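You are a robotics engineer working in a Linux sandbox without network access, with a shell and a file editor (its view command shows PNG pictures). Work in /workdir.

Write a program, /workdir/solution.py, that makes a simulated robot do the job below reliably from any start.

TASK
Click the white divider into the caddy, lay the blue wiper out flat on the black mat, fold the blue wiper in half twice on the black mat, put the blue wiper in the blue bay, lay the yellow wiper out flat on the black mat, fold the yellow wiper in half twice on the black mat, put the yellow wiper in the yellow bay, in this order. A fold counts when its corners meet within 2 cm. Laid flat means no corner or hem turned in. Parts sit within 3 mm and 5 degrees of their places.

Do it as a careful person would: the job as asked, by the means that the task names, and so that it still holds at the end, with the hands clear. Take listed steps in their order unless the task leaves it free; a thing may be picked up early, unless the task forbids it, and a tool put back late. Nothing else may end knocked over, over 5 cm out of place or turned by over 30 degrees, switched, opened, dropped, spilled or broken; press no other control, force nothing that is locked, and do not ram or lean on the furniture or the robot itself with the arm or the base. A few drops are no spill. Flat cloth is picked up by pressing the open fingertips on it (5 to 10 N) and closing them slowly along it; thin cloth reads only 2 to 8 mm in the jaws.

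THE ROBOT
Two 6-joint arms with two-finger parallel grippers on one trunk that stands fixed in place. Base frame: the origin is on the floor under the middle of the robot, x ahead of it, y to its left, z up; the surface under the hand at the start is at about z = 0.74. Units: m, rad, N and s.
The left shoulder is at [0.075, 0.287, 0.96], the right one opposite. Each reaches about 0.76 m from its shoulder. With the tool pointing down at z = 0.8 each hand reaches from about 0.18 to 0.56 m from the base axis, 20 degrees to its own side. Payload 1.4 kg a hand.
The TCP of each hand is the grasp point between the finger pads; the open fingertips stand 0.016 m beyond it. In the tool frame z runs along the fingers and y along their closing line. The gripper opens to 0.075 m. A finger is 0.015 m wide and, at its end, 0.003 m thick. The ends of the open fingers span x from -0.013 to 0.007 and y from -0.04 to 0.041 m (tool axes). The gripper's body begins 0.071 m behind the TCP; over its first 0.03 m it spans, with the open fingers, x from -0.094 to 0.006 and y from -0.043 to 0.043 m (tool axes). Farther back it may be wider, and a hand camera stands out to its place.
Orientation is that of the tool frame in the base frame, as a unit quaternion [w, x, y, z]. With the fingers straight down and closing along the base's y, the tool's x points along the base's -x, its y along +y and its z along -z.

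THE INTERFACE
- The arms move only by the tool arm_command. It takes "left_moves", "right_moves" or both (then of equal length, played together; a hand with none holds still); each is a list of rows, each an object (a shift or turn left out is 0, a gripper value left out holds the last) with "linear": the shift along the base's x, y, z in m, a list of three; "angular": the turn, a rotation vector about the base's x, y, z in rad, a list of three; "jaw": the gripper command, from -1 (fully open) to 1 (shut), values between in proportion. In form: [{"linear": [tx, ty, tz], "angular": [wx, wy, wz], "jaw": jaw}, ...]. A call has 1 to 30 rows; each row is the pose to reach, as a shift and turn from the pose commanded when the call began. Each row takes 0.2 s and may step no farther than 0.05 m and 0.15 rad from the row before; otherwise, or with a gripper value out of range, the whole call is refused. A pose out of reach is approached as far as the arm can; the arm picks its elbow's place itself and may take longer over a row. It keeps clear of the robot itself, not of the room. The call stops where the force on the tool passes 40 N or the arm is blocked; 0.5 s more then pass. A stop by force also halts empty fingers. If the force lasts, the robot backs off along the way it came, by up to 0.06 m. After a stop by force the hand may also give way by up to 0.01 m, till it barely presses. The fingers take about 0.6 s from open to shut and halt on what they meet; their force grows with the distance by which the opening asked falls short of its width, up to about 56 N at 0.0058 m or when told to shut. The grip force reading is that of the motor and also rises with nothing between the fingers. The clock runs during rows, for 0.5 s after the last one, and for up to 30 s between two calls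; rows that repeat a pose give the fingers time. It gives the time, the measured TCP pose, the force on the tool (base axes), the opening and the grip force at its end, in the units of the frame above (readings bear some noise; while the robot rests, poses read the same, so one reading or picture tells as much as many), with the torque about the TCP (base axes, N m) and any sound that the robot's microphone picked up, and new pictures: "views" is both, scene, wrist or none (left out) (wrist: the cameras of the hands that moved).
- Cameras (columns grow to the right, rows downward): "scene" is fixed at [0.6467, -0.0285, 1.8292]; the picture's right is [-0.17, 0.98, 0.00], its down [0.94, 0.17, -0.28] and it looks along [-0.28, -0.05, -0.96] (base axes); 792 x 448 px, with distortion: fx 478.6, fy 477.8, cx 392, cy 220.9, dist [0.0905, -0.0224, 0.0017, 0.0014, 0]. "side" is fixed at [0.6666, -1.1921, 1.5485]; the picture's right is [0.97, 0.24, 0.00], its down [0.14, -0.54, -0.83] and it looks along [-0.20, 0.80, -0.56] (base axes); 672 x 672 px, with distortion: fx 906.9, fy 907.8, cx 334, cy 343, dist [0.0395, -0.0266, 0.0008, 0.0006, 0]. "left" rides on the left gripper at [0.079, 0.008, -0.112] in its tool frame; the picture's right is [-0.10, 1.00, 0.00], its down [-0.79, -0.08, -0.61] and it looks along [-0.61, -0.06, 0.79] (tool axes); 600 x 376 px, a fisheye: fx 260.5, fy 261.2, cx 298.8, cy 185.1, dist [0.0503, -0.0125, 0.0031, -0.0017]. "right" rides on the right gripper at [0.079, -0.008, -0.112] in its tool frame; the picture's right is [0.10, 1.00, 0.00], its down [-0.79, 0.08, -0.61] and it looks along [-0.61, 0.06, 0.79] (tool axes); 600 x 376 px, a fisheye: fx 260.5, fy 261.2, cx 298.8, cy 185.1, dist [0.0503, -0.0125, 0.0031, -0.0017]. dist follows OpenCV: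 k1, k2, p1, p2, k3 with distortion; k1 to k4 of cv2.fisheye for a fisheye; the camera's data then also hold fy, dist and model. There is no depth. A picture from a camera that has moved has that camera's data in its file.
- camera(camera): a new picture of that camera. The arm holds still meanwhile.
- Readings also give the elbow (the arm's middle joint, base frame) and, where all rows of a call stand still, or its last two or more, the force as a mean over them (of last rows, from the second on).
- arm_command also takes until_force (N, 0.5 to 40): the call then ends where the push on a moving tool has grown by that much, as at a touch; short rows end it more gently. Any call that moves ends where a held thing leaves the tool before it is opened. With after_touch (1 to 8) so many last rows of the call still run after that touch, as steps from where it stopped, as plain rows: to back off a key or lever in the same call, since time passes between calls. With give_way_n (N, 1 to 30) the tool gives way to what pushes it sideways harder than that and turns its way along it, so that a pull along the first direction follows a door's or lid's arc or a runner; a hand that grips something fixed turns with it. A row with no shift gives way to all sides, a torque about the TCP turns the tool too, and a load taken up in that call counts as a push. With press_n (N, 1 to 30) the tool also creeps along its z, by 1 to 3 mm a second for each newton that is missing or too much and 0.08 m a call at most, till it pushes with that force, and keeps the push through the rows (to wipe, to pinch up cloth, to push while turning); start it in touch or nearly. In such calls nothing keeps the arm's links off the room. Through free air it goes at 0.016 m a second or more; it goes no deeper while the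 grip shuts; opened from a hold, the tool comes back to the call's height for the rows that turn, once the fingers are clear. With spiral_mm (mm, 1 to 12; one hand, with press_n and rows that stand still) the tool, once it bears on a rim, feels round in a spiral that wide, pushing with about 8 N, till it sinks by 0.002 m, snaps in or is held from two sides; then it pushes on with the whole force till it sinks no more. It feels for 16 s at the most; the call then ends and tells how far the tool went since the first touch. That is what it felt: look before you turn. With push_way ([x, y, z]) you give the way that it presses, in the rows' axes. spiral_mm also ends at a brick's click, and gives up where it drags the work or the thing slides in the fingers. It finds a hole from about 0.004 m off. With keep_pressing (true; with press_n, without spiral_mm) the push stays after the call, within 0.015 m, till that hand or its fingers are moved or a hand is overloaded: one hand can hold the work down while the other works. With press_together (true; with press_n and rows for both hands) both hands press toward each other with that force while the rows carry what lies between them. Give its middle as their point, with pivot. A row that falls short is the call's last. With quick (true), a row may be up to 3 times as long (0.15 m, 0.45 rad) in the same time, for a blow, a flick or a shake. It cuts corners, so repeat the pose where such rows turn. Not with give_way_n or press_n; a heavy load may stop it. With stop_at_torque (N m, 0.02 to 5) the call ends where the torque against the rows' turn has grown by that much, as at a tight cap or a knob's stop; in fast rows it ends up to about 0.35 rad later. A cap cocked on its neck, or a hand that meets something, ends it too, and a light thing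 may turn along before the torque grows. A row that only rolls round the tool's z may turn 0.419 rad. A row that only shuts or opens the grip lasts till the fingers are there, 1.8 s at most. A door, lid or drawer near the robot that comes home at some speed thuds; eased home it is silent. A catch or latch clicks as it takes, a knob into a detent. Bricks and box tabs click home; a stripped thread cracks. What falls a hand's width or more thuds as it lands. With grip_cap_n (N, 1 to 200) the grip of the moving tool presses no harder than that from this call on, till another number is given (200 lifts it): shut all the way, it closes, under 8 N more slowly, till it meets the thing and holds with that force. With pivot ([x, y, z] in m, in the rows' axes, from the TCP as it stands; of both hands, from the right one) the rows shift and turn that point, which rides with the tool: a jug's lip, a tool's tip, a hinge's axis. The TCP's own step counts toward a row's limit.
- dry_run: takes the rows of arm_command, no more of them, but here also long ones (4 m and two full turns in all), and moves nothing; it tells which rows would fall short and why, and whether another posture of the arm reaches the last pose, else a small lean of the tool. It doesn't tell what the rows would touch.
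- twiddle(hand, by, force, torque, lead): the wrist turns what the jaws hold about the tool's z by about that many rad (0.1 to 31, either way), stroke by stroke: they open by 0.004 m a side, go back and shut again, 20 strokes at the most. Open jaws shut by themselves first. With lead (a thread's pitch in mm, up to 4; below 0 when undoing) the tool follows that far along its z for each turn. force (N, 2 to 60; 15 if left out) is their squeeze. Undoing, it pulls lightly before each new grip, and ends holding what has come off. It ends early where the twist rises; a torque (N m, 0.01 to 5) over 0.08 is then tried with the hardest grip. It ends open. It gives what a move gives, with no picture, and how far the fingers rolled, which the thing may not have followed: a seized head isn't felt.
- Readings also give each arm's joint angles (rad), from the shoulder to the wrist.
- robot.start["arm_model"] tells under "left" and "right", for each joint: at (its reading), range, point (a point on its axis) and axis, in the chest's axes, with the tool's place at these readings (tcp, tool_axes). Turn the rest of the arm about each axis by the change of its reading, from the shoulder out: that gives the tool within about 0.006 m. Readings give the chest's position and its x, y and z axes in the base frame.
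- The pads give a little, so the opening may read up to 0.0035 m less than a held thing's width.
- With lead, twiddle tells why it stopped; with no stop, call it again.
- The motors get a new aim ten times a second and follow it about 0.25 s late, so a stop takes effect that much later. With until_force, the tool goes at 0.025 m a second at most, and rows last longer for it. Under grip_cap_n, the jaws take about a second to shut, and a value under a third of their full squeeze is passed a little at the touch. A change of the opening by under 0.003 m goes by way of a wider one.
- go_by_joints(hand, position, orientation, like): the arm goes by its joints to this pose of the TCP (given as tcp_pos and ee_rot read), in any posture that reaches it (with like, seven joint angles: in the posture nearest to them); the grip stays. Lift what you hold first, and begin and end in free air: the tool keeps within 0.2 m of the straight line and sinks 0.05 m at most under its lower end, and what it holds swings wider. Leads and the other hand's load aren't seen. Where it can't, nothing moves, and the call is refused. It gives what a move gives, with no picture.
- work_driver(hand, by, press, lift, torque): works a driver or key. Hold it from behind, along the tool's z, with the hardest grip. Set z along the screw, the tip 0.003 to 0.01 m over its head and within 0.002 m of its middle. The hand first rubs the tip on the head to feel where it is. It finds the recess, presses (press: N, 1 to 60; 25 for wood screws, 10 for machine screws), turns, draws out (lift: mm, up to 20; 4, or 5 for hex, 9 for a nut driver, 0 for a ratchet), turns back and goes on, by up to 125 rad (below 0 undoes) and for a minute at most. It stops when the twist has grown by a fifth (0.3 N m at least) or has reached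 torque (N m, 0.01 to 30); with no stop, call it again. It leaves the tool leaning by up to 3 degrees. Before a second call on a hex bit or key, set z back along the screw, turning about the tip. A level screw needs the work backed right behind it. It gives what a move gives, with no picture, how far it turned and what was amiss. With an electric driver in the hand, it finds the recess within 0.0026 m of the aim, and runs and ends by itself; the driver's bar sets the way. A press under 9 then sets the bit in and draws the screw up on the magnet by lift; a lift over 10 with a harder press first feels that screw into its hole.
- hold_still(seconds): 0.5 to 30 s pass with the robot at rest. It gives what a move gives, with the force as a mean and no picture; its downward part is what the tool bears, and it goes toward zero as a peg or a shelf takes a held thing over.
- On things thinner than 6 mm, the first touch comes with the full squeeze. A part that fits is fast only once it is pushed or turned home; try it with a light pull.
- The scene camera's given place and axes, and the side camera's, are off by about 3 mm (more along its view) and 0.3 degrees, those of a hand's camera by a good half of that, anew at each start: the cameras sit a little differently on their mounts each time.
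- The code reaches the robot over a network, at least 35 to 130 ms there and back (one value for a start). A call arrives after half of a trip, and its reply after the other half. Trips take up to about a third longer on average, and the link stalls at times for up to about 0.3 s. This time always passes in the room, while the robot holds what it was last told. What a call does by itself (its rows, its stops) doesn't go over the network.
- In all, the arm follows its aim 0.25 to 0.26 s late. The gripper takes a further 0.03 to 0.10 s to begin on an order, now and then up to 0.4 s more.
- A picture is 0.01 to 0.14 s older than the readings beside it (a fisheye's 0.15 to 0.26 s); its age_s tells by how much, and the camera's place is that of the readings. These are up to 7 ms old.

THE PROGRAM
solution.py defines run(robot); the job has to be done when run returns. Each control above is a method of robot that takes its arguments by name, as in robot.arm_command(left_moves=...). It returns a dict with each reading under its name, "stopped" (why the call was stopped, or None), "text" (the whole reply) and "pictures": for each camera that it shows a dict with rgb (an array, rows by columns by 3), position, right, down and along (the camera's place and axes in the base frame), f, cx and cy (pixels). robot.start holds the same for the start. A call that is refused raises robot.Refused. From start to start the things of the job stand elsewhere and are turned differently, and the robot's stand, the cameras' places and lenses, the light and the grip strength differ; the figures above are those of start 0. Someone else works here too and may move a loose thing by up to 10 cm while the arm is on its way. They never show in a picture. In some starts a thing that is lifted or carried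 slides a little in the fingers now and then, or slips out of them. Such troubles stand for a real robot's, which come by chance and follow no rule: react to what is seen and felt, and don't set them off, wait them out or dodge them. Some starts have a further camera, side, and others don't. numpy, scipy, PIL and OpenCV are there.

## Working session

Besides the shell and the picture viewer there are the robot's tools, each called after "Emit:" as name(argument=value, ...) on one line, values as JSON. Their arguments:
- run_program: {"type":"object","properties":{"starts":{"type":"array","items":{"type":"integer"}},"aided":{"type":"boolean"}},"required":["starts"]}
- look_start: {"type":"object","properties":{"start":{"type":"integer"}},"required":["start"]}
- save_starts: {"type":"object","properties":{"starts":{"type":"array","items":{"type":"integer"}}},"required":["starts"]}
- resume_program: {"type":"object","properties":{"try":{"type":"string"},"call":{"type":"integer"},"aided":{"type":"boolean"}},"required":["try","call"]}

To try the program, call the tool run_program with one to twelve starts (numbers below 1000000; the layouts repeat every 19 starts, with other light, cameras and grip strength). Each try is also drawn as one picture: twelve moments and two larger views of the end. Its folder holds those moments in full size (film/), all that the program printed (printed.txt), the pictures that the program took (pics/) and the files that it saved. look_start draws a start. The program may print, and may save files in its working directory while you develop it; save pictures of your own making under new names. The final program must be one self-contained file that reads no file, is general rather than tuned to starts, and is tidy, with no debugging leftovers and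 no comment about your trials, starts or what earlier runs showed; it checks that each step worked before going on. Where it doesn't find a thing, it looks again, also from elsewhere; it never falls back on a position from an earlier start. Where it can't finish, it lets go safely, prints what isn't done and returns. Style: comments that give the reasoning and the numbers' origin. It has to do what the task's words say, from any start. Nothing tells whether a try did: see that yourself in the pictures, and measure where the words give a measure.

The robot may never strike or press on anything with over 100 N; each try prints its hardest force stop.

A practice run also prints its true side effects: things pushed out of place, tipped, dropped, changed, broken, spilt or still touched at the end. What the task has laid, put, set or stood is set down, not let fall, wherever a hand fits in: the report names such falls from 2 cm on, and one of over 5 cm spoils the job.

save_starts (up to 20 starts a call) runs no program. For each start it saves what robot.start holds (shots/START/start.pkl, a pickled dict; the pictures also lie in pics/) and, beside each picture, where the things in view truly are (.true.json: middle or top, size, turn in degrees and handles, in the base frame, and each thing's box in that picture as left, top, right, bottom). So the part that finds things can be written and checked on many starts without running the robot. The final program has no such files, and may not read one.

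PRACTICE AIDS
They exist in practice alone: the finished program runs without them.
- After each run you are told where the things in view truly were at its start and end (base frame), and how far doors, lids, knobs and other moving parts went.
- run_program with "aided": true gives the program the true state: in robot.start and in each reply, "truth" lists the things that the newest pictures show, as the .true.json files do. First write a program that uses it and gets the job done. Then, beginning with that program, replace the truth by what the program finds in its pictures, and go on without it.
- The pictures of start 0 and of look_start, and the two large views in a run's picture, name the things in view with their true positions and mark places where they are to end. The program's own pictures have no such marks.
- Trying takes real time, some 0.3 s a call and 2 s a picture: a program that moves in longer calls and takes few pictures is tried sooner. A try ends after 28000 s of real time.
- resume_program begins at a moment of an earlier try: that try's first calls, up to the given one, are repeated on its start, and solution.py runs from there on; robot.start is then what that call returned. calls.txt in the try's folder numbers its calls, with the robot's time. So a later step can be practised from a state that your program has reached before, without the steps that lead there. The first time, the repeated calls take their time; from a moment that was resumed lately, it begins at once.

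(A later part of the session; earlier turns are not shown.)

```bash
cd /workdir; cat parts/10* parts/30* parts/40*
```

```text
import itertools
import re

import cv2
import numpy as np
from scipy.ndimage import binary_fill_holes, gaussian_filter1d, maximum_filter1d
from scipy.spatial.transform import Rotation

# ----------------------------------------------------------------------------------------------
# Geometry and cameras. Lengths are in m; headings and tilts are in degrees.
# ----------------------------------------------------------------------------------------------

TABLE_Z = 0.74  # from the robot's description
UP = np.array([0.0, 0.0, 1.0])
norm = np.linalg.norm


class Trouble(Exception):
    """A step could not be done."""


def need(result, otherwise):
    """Pass a result on, or end the step where there is none."""
    if result is None or result is False or result is np.False_:
        raise Trouble(otherwise)
    return result


def listed(item):
    return item if isinstance(item, list) else [item]


def wrap(angle, period=360):
    return (angle + period / 2) % period - period / 2


def heading(v):
    return np.degrees(np.arctan2(v[1], v[0]))


def toward(angle):
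    return np.array([np.cos(np.radians(angle)), np.sin(np.radians(angle)), 0.0])


def spun(v, angle):
    return Rotation.from_euler("z", angle, degrees=True).apply(v)


def unit(v):
    return np.asarray(v, float) / (norm(v) + 1e-12)


def at(point, z):
    return np.array([point[0], point[1], z])


def mix(a, b, share):
    return a + (b - a) * share


def rectangle(middle, length, width, angle):
    """Corners, anticlockwise, of a level rectangle whose length lies along the heading."""
    u, v = toward(angle) * length / 2, toward(angle + 90) * width / 2
    return middle + np.array([-u - v, u - v, u + v, v - u])


def depth_inside(polygon, points):
    """How far each point lies inside a convex anticlockwise polygon (below 0: outside)."""
    a = np.asarray(polygon)[:, :2]
    along = np.roll(a, -1, axis=0) - a
    inward = np.column_stack([-along[:, 1], along[:, 0]]) / norm(along, axis=1)[:, None]
    return (np.asarray(points)[..., :2] @ inward.T - (a * inward).sum(1)).min(-1)


def project(cam, points):
    """Pixels of points in the base frame, by OpenCV's two lens models."""
    d = np.asarray(points, float) - cam["position"]
    x, y, z = d @ cam["right"], d @ cam["down"], d @ cam["along"]
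    k = cam.get("dist", np.zeros(5))
    if cam.get("model") == "fisheye":
        r = np.hypot(x, y) + 1e-12
        t = np.arctan2(r, z)
        t2 = t * t
        s = t * (1 + t2 * (k[0] + t2 * (k[1] + t2 * (k[2] + t2 * k[3])))) / r
        u, v = x * s, y * s
    else:
        a, b = x / z, y / z
        r2 = a * a + b * b
        s = 1 + r2 * (k[0] + r2 * (k[1] + r2 * k[4]))
        u = a * s + 2 * k[2] * a * b + k[3] * (r2 + 2 * a * a)
        v = b * s + k[2] * (r2 + 2 * b * b) + 2 * k[3] * a * b
    return np.stack([cam["f"] * u + cam["cx"], cam.get("fy", cam["f"]) * v + cam["cy"]], -1)


def sample(image, pixels):
    pixels = pixels.astype(np.float32)
    return cv2.remap(image, pixels[..., 0], pixels[..., 1], cv2.INTER_LINEAR)


def displaced(cam, error, pivot):
    """The camera turned by the rotation vector error[:3] about pivot and shifted by error[3:]."""
    turn = Rotation.from_rotvec(error[:3]).as_matrix()
    axes = {name: turn @ cam[name] for name in ("right", "down", "along")}
    return dict(cam, position=pivot + turn @ (cam["position"] - pivot) + error[3:], **axes)


class TopView:
    """A picture redrawn on a level plane: rows run along the base's x, columns along its y."""

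    def __init__(self, cam, low, high, z, pitch):
        self.low, self.z, self.pitch = np.asarray(low[:2], float), z, pitch
        self.points = self.grid(low, high, z, pitch)
        pixels = project(cam, self.points)
        self.rgb = sample(cam["rgb"].astype(np.float32), pixels)
        self.seen = sample(cam["clear"].astype(np.float32), pixels) > 0.99
        self.seen &= (self.points - cam["position"]) @ cam["along"] > 0

    @staticmethod
    def grid(low, high, z, pitch):
        x, y = np.meshgrid(np.arange(low[0], high[0], pitch), np.arange(low[1], high[1], pitch),
                           indexing="ij")
        return np.stack([x, y, np.full_like(x, z)], -1)

    def place(self, cells):
        """Base-frame points of OpenCV (column, row) cells."""
        xy = self.low + np.reshape(cells, (-1, 2))[:, ::-1] * self.pitch
        return np.column_stack([xy, np.full(len(xy), self.z)])

    def cell(self, points):
        return ((np.asarray(points)[..., :2] - self.low) / self.pitch)[..., ::-1]


# ----------------------------------------------------------------------------------------------
# The arms. A pose is (place of the fingertips, orientation of the tool).
# ----------------------------------------------------------------------------------------------

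HANDS = ("left", "right")
SIDE = {"left": 1, "right": -1}
TIP = np.array([-0.003, 0.0, 0.016])  # middle of the fingers' ends, from the TCP, in tool axes
OPEN = 0.075
POINT_DOWN = Rotation.from_matrix(np.diag([-1.0, 1.0, -1.0]))
# Link lengths and joint ranges, read off robot.start["arm_model"].
SHOULDER_OUT, SHOULDER_Z, UPPER_ARM, FOREARM, WRIST_LINK = 0.02, 0.96, 0.264, 0.2522, 0.074
WRIST_FROM_TCP = np.array([-0.0442, 0.0, -0.1665])
MOST_TWIST = 104  # the wrist rolls by 118 degrees either way; leaning the tool uses up the rest
# The hand's camera hangs under a tool that leans outward: at this tilt it clears the table by 2 cm.
LOW_TILT = 38
TRAVEL_Z = TABLE_Z + 0.075  # the divider and a crumpled wiper stand up to 66 mm high


def tool(yaw, tilt=0.0, roll=0.0):
    """Fingers down and closing across the heading yaw.

    Their tips lean that way by tilt, and the wrist to the left of it by roll.
    """
    return Rotation.from_euler("ZXY", [yaw, -roll, -tilt], degrees=True) * POINT_DOWN


def lean(turn, way, angle):
    """The orientation with the wrist swung toward the heading way."""
    return Rotation.from_rotvec(toward(way + 90) * np.radians(angle)) * turn


def tool_angles(turn):
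    """The yaw, tilt and roll from which tool() makes this orientation."""
    yaw, roll, tilt = (turn * POINT_DOWN).as_euler("ZXY", degrees=True)
    return yaw, -tilt, -roll


def hands_apart(poses):
    """Whether two grippers keep clear, each taken as 6 cm balls round body, camera and wrist."""
    balls = np.array([(-0.055, 0, -0.09), (0, 0, -0.09), (0.06, 0, -0.115), WRIST_FROM_TCP])
    one, other = (tip + turn.apply(balls - TIP) for tip, turn in poses)
    return norm(one[:, None] - other, axis=-1).min() > 0.12


class Hand:
    """One arm's reach, and what its camera has shown about the error of its readings."""

    # The error (rotation vector, shift) is taken as offsets of the six joints, plus the scene
    # camera's own offset, plus a part that changes over a hand's width, plus the gears' play.
    JOINT_SPREAD = np.radians([1.5, 2.5, 3.5, 4.0, 1.5, 2.5]) ** 2
    FRAME_SPREAD = np.diag([0.006] * 3 + [0.006] * 3) ** 2
    LOCAL_SPREAD = np.diag([0.005] * 3 + [0.002] * 3) ** 2
    PLAY_SPREAD = np.diag([0.003] * 3 + [0.0015] * 3) ** 2

    def __init__(self, name, start):
        self.name = name
        self.base = at(start["arm_model"][name]["point"][0], SHOULDER_Z)
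        self.sightings, self.weights = [], []

    def posture(self, tip, turn):
        """Inverse kinematics: least room to a joint's end (rad), the joints' axes and places."""
        axes = turn.as_matrix()
        wrist = tip + axes @ (WRIST_FROM_TCP - TIP)
        out = unit(at(wrist - self.base, 0))
        across = np.array([-out[1], out[0], 0.0])
        pitch = np.arctan2(axes[:, 2] @ out, axes[2, 2]) % (2 * np.pi)
        shoulder = self.base + SHOULDER_OUT * out
        knuckle = wrist - WRIST_LINK * (np.sin(pitch) * out + np.cos(pitch) * UP)
        span = knuckle - shoulder
        cosine = (span @ span - UPPER_ARM ** 2 - FOREARM ** 2) / (2 * UPPER_ARM * FOREARM)
        bend = np.arccos(min(max(cosine, -1), 1))
        lift = np.arctan2(span @ out, span[2]) - np.arctan2(FOREARM * np.sin(bend),
                                                            UPPER_ARM + FOREARM * np.cos(bend))
        elbow = shoulder + UPPER_ARM * (np.sin(lift) * out + np.cos(lift) * UP)
        swing = np.sin(pitch) * UP - np.cos(pitch) * out
        # The elbow reads 0.24 rad when straight; it is kept 0.3 rad short of that singularity.
        room = min(bend - 0.3, 2.814 - bend, 2.059 - lift, 1.535 + lift,
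                   1.535 - abs(pitch - lift - bend - 0.24),
                   2.059 - np.arccos(min(max(-axes[:, 0] @ swing, -1), 1)))
        return (room, np.array([UP, across, across, across, swing, axes[:, 2]]),
                np.array([self.base, shoulder, elbow, knuckle, wrist, wrist]))

    def bearing(self, point):
        return heading(point - self.base)

    def least_tilt(self, tip, yaw, least=0):
        """The least tilt with which the fingertips reach a place, or None."""
        if self.bearing(tip) * SIDE[self.name] < -57:
            return None  # farther across, the forearm would meet the trunk
        if abs(yaw - self.bearing(tip)) > MOST_TWIST:
            return None
        most = min(80, LOW_TILT + 250 * max(tip[2] - TABLE_Z - 0.01, 0))
        error = self.error(tip, tool(yaw, least))
        read_tip, undo = tip - error[3:], Rotation.from_rotvec(-error[:3])
        for tilt in np.arange(min(least, most), most + 1, 2):
            if self.posture(read_tip, undo * tool(yaw, tilt))[0] > 0.13:
                return tilt
        return None

    def pose(self, tip, yaw, least=0):
        tilt = self.least_tilt(tip, yaw, least)
        return tip, tool(yaw, max(least, LOW_TILT) if tilt is None else tilt)

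    def leaning(self, tip, turn):
        """The pose with its fingertips leant outward just as far as the reach needs."""
        axis = toward(self.bearing(tip) - 90)
        for angle in np.radians(np.arange(0, 62, 2)):
            pose = tip, Rotation.from_rotvec(angle * axis) * turn
            if self.posture(*self.corrected(pose, -1))[0] > 0.13:
                break
        return pose

    def _features(self, tip, turn):
        _, axes, places = self.posture(tip, turn)
        jacobian = np.hstack([axes, np.cross(axes, tip - places)]).T
        return jacobian, np.concatenate([tip / 0.12, turn.as_matrix().ravel() / 1.2])

    def _kinship(self, a, b):
        near = np.exp(-0.5 * np.sum((a[1] - b[1]) ** 2))
        return (a[0] * self.JOINT_SPREAD) @ b[0].T + self.FRAME_SPREAD + near * self.LOCAL_SPREAD

    def error(self, tip, turn):
        """The expected error of the readings at a pose (Gaussian process regression)."""
        if not self.sightings:
            return np.zeros(6)
        here = self._features(tip, turn)
        error = sum(self._kinship(here, s[0]) @ w for s, w in zip(self.sightings, self.weights))
        # The play stays as last seen so long as the hand has hardly moved.
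        still = np.exp(-0.5 * np.sum((here[1] - self.sightings[-1][0][1]) ** 2) / 0.6 ** 2)
        return error + still * self.PLAY_SPREAD @ self.weights[-1]

    def learn(self, tip, turn, error, spread):
        self.sightings = self.sightings[-19:] + [(self._features(tip, turn), error, spread)]
        matrix = np.block([[self._kinship(a[0], b[0]) + (a is b) * (a[2] + self.PLAY_SPREAD)
                            for b in self.sightings] for a in self.sightings])
        errors = np.concatenate([s[1] for s in self.sightings])
        self.weights = np.linalg.solve(matrix, errors).reshape(-1, 6)

    def corrected(self, pose, sign):
        """From a read pose to the true one (sign 1), or back (sign -1)."""
        error = sign * self.error(*pose)
        return pose[0] + error[3:], Rotation.from_rotvec(error[:3]) * pose[1]


class Arms:
    """Moves the hands to true poses and gives pictures with true camera places."""

    def __init__(self, robot):
        self.robot, self.reply = robot, robot.start
        self.hand = {name: Hand(name, robot.start) for name in HANDS}
        self.commanded = {name: self.read(name) for name in HANDS}
        self.landmarks = self.grey_patch = None
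        self.tint = {}

    def read(self, name):
        w, x, y, z = self.reply[name + "_ee_rot"]
        turn = Rotation.from_quat([x, y, z, w])
        return self.reply[name + "_tcp_pos"] + turn.apply(TIP), turn

    def where(self, name):
        return self.hand[name].corrected(self.read(name), 1)

    def gap(self, name):
        return self.reply[name + "_finger_gap"]

    def squeeze(self, name):
        return self.reply[name + "_grasp_force"]

    def heard(self):
        return self.reply["text"].partition("heard:")[2].partition("\n")[0]

    def push(self, name):
        """How hard the hand bears on what is under it."""
        return self.reply.get(name + "_mean force", self.reply[name + "_force"])[2]

    def play(self, rows, views=None, **options):
        """Play each hand's rows of (fingertips, orientation, opening), given as they are read.

        Tells whether all of them were reached.
        """
        if "press_n" in options:
            options["push_way"] = [0, 0, -1]  # along leaning fingers it would skid
        while all(rows.values()):
            call = dict(options)
            for name in rows:
                tip, turn = self.commanded[name]
                moves = call[name + "_moves"] = []
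                for to, to_turn, gap in rows[name][:30]:
                    shift = to - to_turn.apply(TIP) - tip + turn.apply(TIP)
                    moves.append({"linear": shift.tolist(),
                                  "angular": (to_turn * turn.inv()).as_rotvec().tolist()})
                    if gap is not None:
                        moves[-1]["jaw"] = float(np.clip(1 - 2 * gap / OPEN, -1, 1))
                    self.commanded[name] = to, to_turn
                if views and len(rows[name]) <= 30:
                    call["views"] = views
            self.reply = self.robot.arm_command(**call)
            text = self.reply["text"]
            short = bool(self.reply["stopped"]) or "out of reach" in text
            if short or "press_n" in options:
                self.settle(rows)
            # Cloth that only settles in the jaws stops a call too; the caller checks its grip.
            stirred = re.search(r"stopped in row (\d+).*left the tool", text)
            if short and not stirred:
                return False
            rows = {name: r[int(stirred[1]) if stirred else 30:] for name, r in rows.items()}
            if stirred and all(rows.values()):  # the arm was behind its rows when it stopped
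                bridge = self.rows_through({name: r[0][:2] for name, r in rows.items()}, 0.2, None)
                rows = {name: bridge[name][:-1] + rows[name] for name in rows}
        return True

    def rows_through(self, ways, speed, gap):
        rows, last = {name: [] for name in ways}, dict(self.commanded)
        gaps = gap if isinstance(gap, dict) else dict.fromkeys(ways, gap)
        for stage in zip(*map(listed, ways.values())):
< truncated lines 348-371 >
... r[-1:] * rest for name, r in rows.items()}, **options)

    def travel(self, goals, **options):
        """Go to poses in arcs round the shoulders, high enough to pass over everything."""
        ways = {}
        for name, (goal, goal_turn) in goals.items():
            hand, ends = self.hand[name], (self.where(name), (goal, goal_turn))
            floor = TRAVEL_Z if norm((goal - ends[0][0])[:2]) > 0.03 else 0
            ends = np.array([(hand.bearing(tip), norm((tip - hand.base)[:2]), max(tip[2], floor),
                              *tool_angles(turn)) for tip, turn in ends])
            ends[:, 3] = ends[:, 0] + np.clip(wrap(ends[:, 3] - ends[:, 0]), -MOST_TWIST, MOST_TWIST)
            ways[name] = [hand.leaning(at(hand.base + radius * toward(bearing), z), tool(*turn))
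                          for bearing, radius, z, *turn in np.linspace(*ends, 5)]
            ways[name].append((goal, goal_turn))
        done = self.move(ways, speed=0.22, rest=1, **options)
        self.settle(goals)
        return done

    def untangle(self, name, tip, turn):
        """Let the robot find its own way to a pose, where a straight one has failed."""
        try:
            self.reply = self.robot.go_by_joints(hand=name, position=(tip - turn.apply(TIP)).tolist(),
                                                 orientation=np.roll(turn.as_quat(), 1).tolist())
        except self.robot.Refused as refusal:
            print(f"The {name} arm finds no way: {refusal}")
        self.settle([name])

    def stay(self, names, gaps, **options):
        """Hold the pose for one row for each opening in gaps (None leaves the fingers be)."""
        return self.play({name: [(*self.commanded[name], gap) for gap in gaps] for name in names},
                         **options)

    def rise(self, names, height, **options):
        """Lift straight up, leaning the tool only where the reach needs it."""
        poses = {name: self.where(name) for name in names}
        done = self.move({name: self.hand[name].leaning(tip + height * UP, turn)
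                          for name, (tip, turn) in poses.items()}, **options)
        self.settle(names)
        return done

    def settle(self, names):
        """In free air the arm rests where it is told: this sheds what pressing left unknown."""
        self.commanded.update({name: self.read(name) for name in names})

    def picture(self, camera):
        """The picture that came with the last move, or a new one, without its colour cast."""
        cam = self.reply["pictures"].pop(camera, None)
        cam = dict(cam or self.robot.camera(camera=camera)["pictures"][camera])
        cam["clear"] = np.ones(cam["rgb"].shape[:2], bool)
        if camera in HANDS:
            cam["clear"] = clear_of_gripper(cam, *self.read(camera), self.gap(camera))
        if camera not in self.tint and self.grey_patch is not None:
            seen = sample(cam["rgb"] * cam["clear"][..., None], project(cam, self.grey_patch))
            grey = seen[(seen.min(-1) > 25) & (seen.min(-1) > 0.7 * seen.max(-1))]
            if len(grey) > 400:
                self.tint[camera] = np.float32(grey.mean() / grey.mean(0))
        cam["rgb"] = cam["rgb"] * self.tint.get(camera, np.ones(3, np.float32))
        return cam

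    def look(self, name, landmarks=None):
        """A picture of the hand's camera at its true place; the hand learns from it."""
        cam, hand, (tip, turn) = self.picture(name), self.hand[name], self.read(name)
        guess = hand.error(tip, turn)
        edges = (landmarks or self.landmarks)(displaced(cam, guess, tip)["position"])
        # Unseen, the hand may be 6 degrees (30 pixels) off; later, a degree or two.
        angle, shift, reaches = 0.06, 0.012, (30, 20, 10, 5, 3, 3)
        if len(hand.sightings) > 1:
            angle, shift, reaches = 0.015, 0.006, (12, 7, 4, 3)
        error, information, fitted = fit_edges(lambda x: displaced(cam, x, tip), edge_layers(cam),
                                               edges, guess,
                                               np.diag([angle] * 3 + [shift] * 3) ** 2, reaches)
        if len(fitted) >= 35:
            hand.learn(tip, turn, error, np.linalg.inv(information / 2 + np.eye(6) * 100))
        cam["located"] = len(fitted) >= 100
        if not cam["located"]:
            error = hand.error(tip, turn)
        cam["hand"] = tip + error[3:], Rotation.from_rotvec(error[:3]) * turn
        return displaced(cam, error, tip)


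def clear_of_gripper(cam, tip, turn, gap):
    """The pixels of a hand's camera that lie inside its image circle and beside the gripper."""
    g = gap / 2
    # Hulls, in tool axes, that just cover a finger and the gripper's body in the picture.
    finger = np.array([(0.004, g - 0.001, 0.018), (0.004, g + 0.005, 0.018),
                       (0.008, g + 0.013, -0.03), (0.012, g + 0.021, -0.068),
                       (0.004, g + 0.02, -0.082), (-0.055, g - 0.002, -0.068),
                       (0.008, g - 0.001, -0.068)])
    body = [(0.008, s * y, z) for s in (1, -1)
            for y, z in ((0.044, -0.071), (0, -0.071), (0.04, -0.095), (0.03, -0.125))]
    clear = np.zeros(cam["rgb"].shape[:2], np.uint8)
    cv2.circle(clear, (round(cam["cx"]), round(cam["cy"])), clear.shape[1] // 2 - 2, 1, -1)
    for solid in (finger, finger * [1, -1, 1], body):
        pixels = project(cam, tip + turn.apply(solid - TIP))
        cv2.fillConvexPoly(clear, cv2.convexHull(pixels.astype(np.int32)), 0)
    return clear > 0


# ----------------------------------------------------------------------------------------------
# The rigid things on the bench. Their sizes were measured on the parts themselves.
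# ----------------------------------------------------------------------------------------------

MAT_SIZE, MAT_Z = (0.43, 0.40), TABLE_Z + 0.003
CADDY_SIZE, CADDY_FLOOR_Z, CADDY_RIM_Z = (0.374, 0.184), TABLE_Z + 0.004, TABLE_Z + 0.036
LABEL_SIZE, LABEL_Z = (0.15, 0.15), TABLE_Z + 0.007  # one on each bay's floor
BAYS = {"blue": -0.096, "yellow": 0.096}  # from the caddy's middle along its length
BENCH_LOW, BENCH_HIGH = (0.1, -0.85), (1.0, 0.8)  # a little more than the two arms can reach
PARKED = {name: (np.array([0.11, 0.57 * SIDE[name], 0.93]), tool(65 * SIDE[name]))
          for name in HANDS}  # beside the robot, where no arm hides the bench


def seek(view, score, angles):
    """Place, heading and value of the best match of a pattern of rectangles.

    score(mean) gives the pattern's value at each cell, where mean(image, size, ahead, aside)
    is the image's mean over a rectangle that lies so far from the cell in the pattern's axes.
    """
    def mean(image, size, ahead=0.0, aside=0.0):
        cells = int(np.hypot(abs(ahead) + size[0] / 2, abs(aside) + size[1] / 2) / view.pitch) + 1
        x, y = np.mgrid[-cells:cells + 1, -cells:cells + 1] * view.pitch
        c, s, _ = toward(angle)
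        inside = np.minimum(size[0] / 2 - np.abs(c * x + s * y - ahead),
                            size[1] / 2 - np.abs(c * y - s * x - aside))
        kernel = np.clip(inside / view.pitch + 0.5, 0, 1)
        return cv2.filter2D(image.astype(np.float32), -1, kernel / kernel.sum())

    best = (None, None, -np.inf)
    for angle in angles:
        value = score(mean)
        cell = np.unravel_index(value.argmax(), value.shape)
        if value[cell] > best[2]:
            best = (view.points[cell], float(angle), float(value[cell]))
    return best


def morph(mask, operation, cells):
    disc = cv2.getStructuringElement(cv2.MORPH_ELLIPSE, (2 * cells + 1,) * 2)
    return cv2.morphologyEx(mask.astype(np.uint8), operation, disc) > 0


def fit_level(cam, edges, middle, reaches=(6, 4, 3, 2)):
    """How far edges must be shifted and turned about middle to fit, and how many then do."""
    def cam_of(x):
        return displaced(cam, -np.array([0, 0, x[2], x[0], x[1], 0]), middle + at(x, 0))

    x, _, fitted = fit_edges(cam_of, edge_layers(cam), edges, np.zeros(3),
                             np.diag([0.02, 0.02, 0.1]) ** 2, reaches)
    return at(x, 0), np.degrees(x[2]), fitted


class Bench:
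    """Where the table top, the mat and the caddy are."""

    def __init__(self, cam):
        view = TopView(cam, BENCH_LOW, BENCH_HIGH, MAT_Z, 0.005)
        green = morph(greenish(view.rgb, 0.06) & view.seen, cv2.MORPH_OPEN, 2)
        if green.sum() * view.pitch ** 2 < 0.1:
            raise Trouble("the table top is not in view")
        dark = (view.rgb.max(-1) < 0.65 * np.median(view.rgb[green, 1])) & view.seen
        dark = np.where(coloured(view.rgb), 0.7, dark)  # a wiper may be lying on it
        rim = np.add(MAT_SIZE, 0.1)
        middle, angle, _ = seek(view, lambda mean: mean(dark, MAT_SIZE) + 2 * mean(green, rim)
                                - 2 * mean(green, MAT_SIZE), range(-90, 90, 3))
        shift, turn, fitted = fit_level(cam, self._mat_edges(middle, angle), middle)
        if len(fitted) < 80:  # of about 200 points round the mat
            raise Trouble("the mat is not in view")
        self.mat, self.mat_angle = middle + shift, angle + turn
        self.mat_outline = rectangle(self.mat, *MAT_SIZE, self.mat_angle)
        self.table, table_edges = self._table(cam, view.points, green)
        self.fixed_edges = np.vstack([self._mat_edges(self.mat, self.mat_angle), *table_edges])
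        self.caddy = self.caddy_angle = None
        self.empty_bays = list(BAYS)

    @staticmethod
    def _mat_edges(middle, angle):
        return edge_points(rectangle(middle, *MAT_SIZE, angle), False, GREEN_EDGE, 0.008)

    @staticmethod
    def _table(cam, points, green):
        """The outline of the table that the robot faces, and those of its sides that show."""
        spans = [values[counts > 0.25 * counts.max()][[0, -1]] for values, counts in
                 ((points[:, 0, 0], green.sum(1)), (points[0, :, 1], green.sum(0)))]
        outline = rectangle(at(np.mean(spans, 1), TABLE_Z), *np.ptp(spans, axis=1), 0)
        edges, sides = edge_points(outline, True, GREEN_EDGE, 0.015), []
        for quarter in range(4):
            side = edges[edges[:, 3:6] @ toward(90 * quarter) > 0.9]
            pivot = side[:, :3].mean(0)
            shift, turn, fitted = fit_level(cam, side, pivot)
            spin = Rotation.from_euler("z", turn, degrees=True)
            side[:, :3] = pivot + shift + spin.apply(side[:, :3] - pivot)
            if len(fitted) >= 20:
                sides.append(side[fitted.min():fitted.max() + 1])
        return outline, sides

    def caddy_edges(self, middle, angle, eye):
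        """The caddy's outline and its labels' borders, so far as the walls let eye see them."""
        middle = at(middle, LABEL_Z)
        walls = edge_points(rectangle(middle, *CADDY_SIZE, angle), False, GREEN_EDGE, 0.008)
        from_outside = ((eye - walls[:, :3]) * walls[:, 3:6]).sum(1) > 0
        walls[:, 2] = np.where(from_outside, TABLE_Z, CADDY_RIM_Z)
        bare = [middle + BAYS[colour] * toward(angle) for colour in self.empty_bays]
        labels = np.reshape([edge_points(rectangle(label, *LABEL_SIZE, angle), True, LABEL_EDGE, 0.005)
                             for label in bare], (-1, walls.shape[1]))
        at_rim = mix(labels[:, :3], eye, (CADDY_RIM_Z - LABEL_Z) / (eye[2] - LABEL_Z))
        in_sight = depth_inside(rectangle(middle, *CADDY_SIZE, angle), at_rim) > 0.007
        return np.vstack([walls, labels[in_sight]])

    def find_caddy(self, cam):
        """The caddy is a frame of dark walls round two labels; it heads to the yellow one."""
        view = TopView(cam, BENCH_LOW, BENCH_HIGH, mix(TABLE_Z, CADDY_RIM_Z, 0.5), 0.005)
        light = np.log(view.rgb.max(-1) + 20)
        light[~view.seen] = np.median(light[view.seen])
        length, width = CADDY_SIZE

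        def frame(mean):
            def wall(size, ahead, aside):
                inner, on, outer = (mean(light, size, ahead + d * np.sign(ahead),
                                         aside + d * np.sign(aside)) for d in (-0.04, -0.004, 0.02))
                return np.clip(np.minimum(inner, outer) - on, 0, 0.5)
            return sum(wall((0.008, 0.12), s * length / 2, 0) + wall((0.3, 0.008), 0, s * width / 2)
                       for s in (1, -1)) / 2

        middle, angle, value = seek(view, frame, range(-90, 90, 3))
        if value < 0.6:  # four plain walls give 1
            raise Trouble("the caddy is not in view")
        middle = at(middle, CADDY_FLOOR_Z)
        warmth = (view.rgb[..., 0] - view.rgb[..., 2]) * np.sign((view.points - middle)
                                                                 @ toward(angle))
        if warmth[depth_inside(rectangle(middle, *CADDY_SIZE, angle), view.points) > 0].sum() < 0:
            angle = wrap(angle + 180)
        shift, turn, _ = fit_level(cam, self.caddy_edges(middle, angle, cam["position"]), middle)
        self.caddy, self.caddy_angle = middle + shift, angle + turn

    def caddy_outline(self):
        return rectangle(self.caddy, *CADDY_SIZE, self.caddy_angle)

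    def bay(self, colour):
        return self.caddy + toward(self.caddy_angle) * BAYS[colour]

    def ground(self, point):
        if depth_inside(self.caddy_outline(), point) > 0:
            return LABEL_Z
        return MAT_Z if depth_inside(self.mat_outline, point) > 0 else TABLE_Z

    def caddy_landmarks(self, eye):
        return self.caddy_edges(self.caddy, self.caddy_angle, eye)

    def landmarks(self, eye):
        return np.vstack([self.fixed_edges, self.caddy_landmarks(eye)])


class Workplace:
    """The arms together with what they know of the bench."""

    def __init__(self, robot):
        self.arms = Arms(robot)
        self.bench = Bench(self.overview())
        self.arms.grey_patch = TopView.grid(self.bench.mat - 0.14, self.bench.mat + 0.14, MAT_Z,
                                            0.005)
        cam = self.overview()  # now without its colour cast
        self.bench = Bench(cam)
        self.bench.find_caddy(cam)
        self.arms.landmarks = self.bench.landmarks

    def park(self, names=HANDS, views=None):
        away = {name: PARKED[name] for name in names
                if norm(self.arms.where(name)[0] - PARKED[name][0]) > 0.05}
        if away and not self.arms.travel(away, views=views):
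            for name, pose in away.items():
                if not self.arms.travel({name: pose}):
                    self.arms.untangle(name, *pose)

    def overview(self):
        self.park(views="scene")
        return self.arms.picture("scene")

    def viewpoints(self, name):
        """Pictures in which to seek a thing: the scene camera's, then a hand's from high up."""
        yield self.overview()
        for yaw in (0, -45 * SIDE[name], 30 * SIDE[name]):
            tip = at(self.arms.hand[name].base + 0.3 * toward(yaw), TABLE_Z + 0.2)
            self.arms.travel({name: (tip, tool(yaw))}, gap=OPEN, views="wrist")
            yield self.arms.look(name)
```

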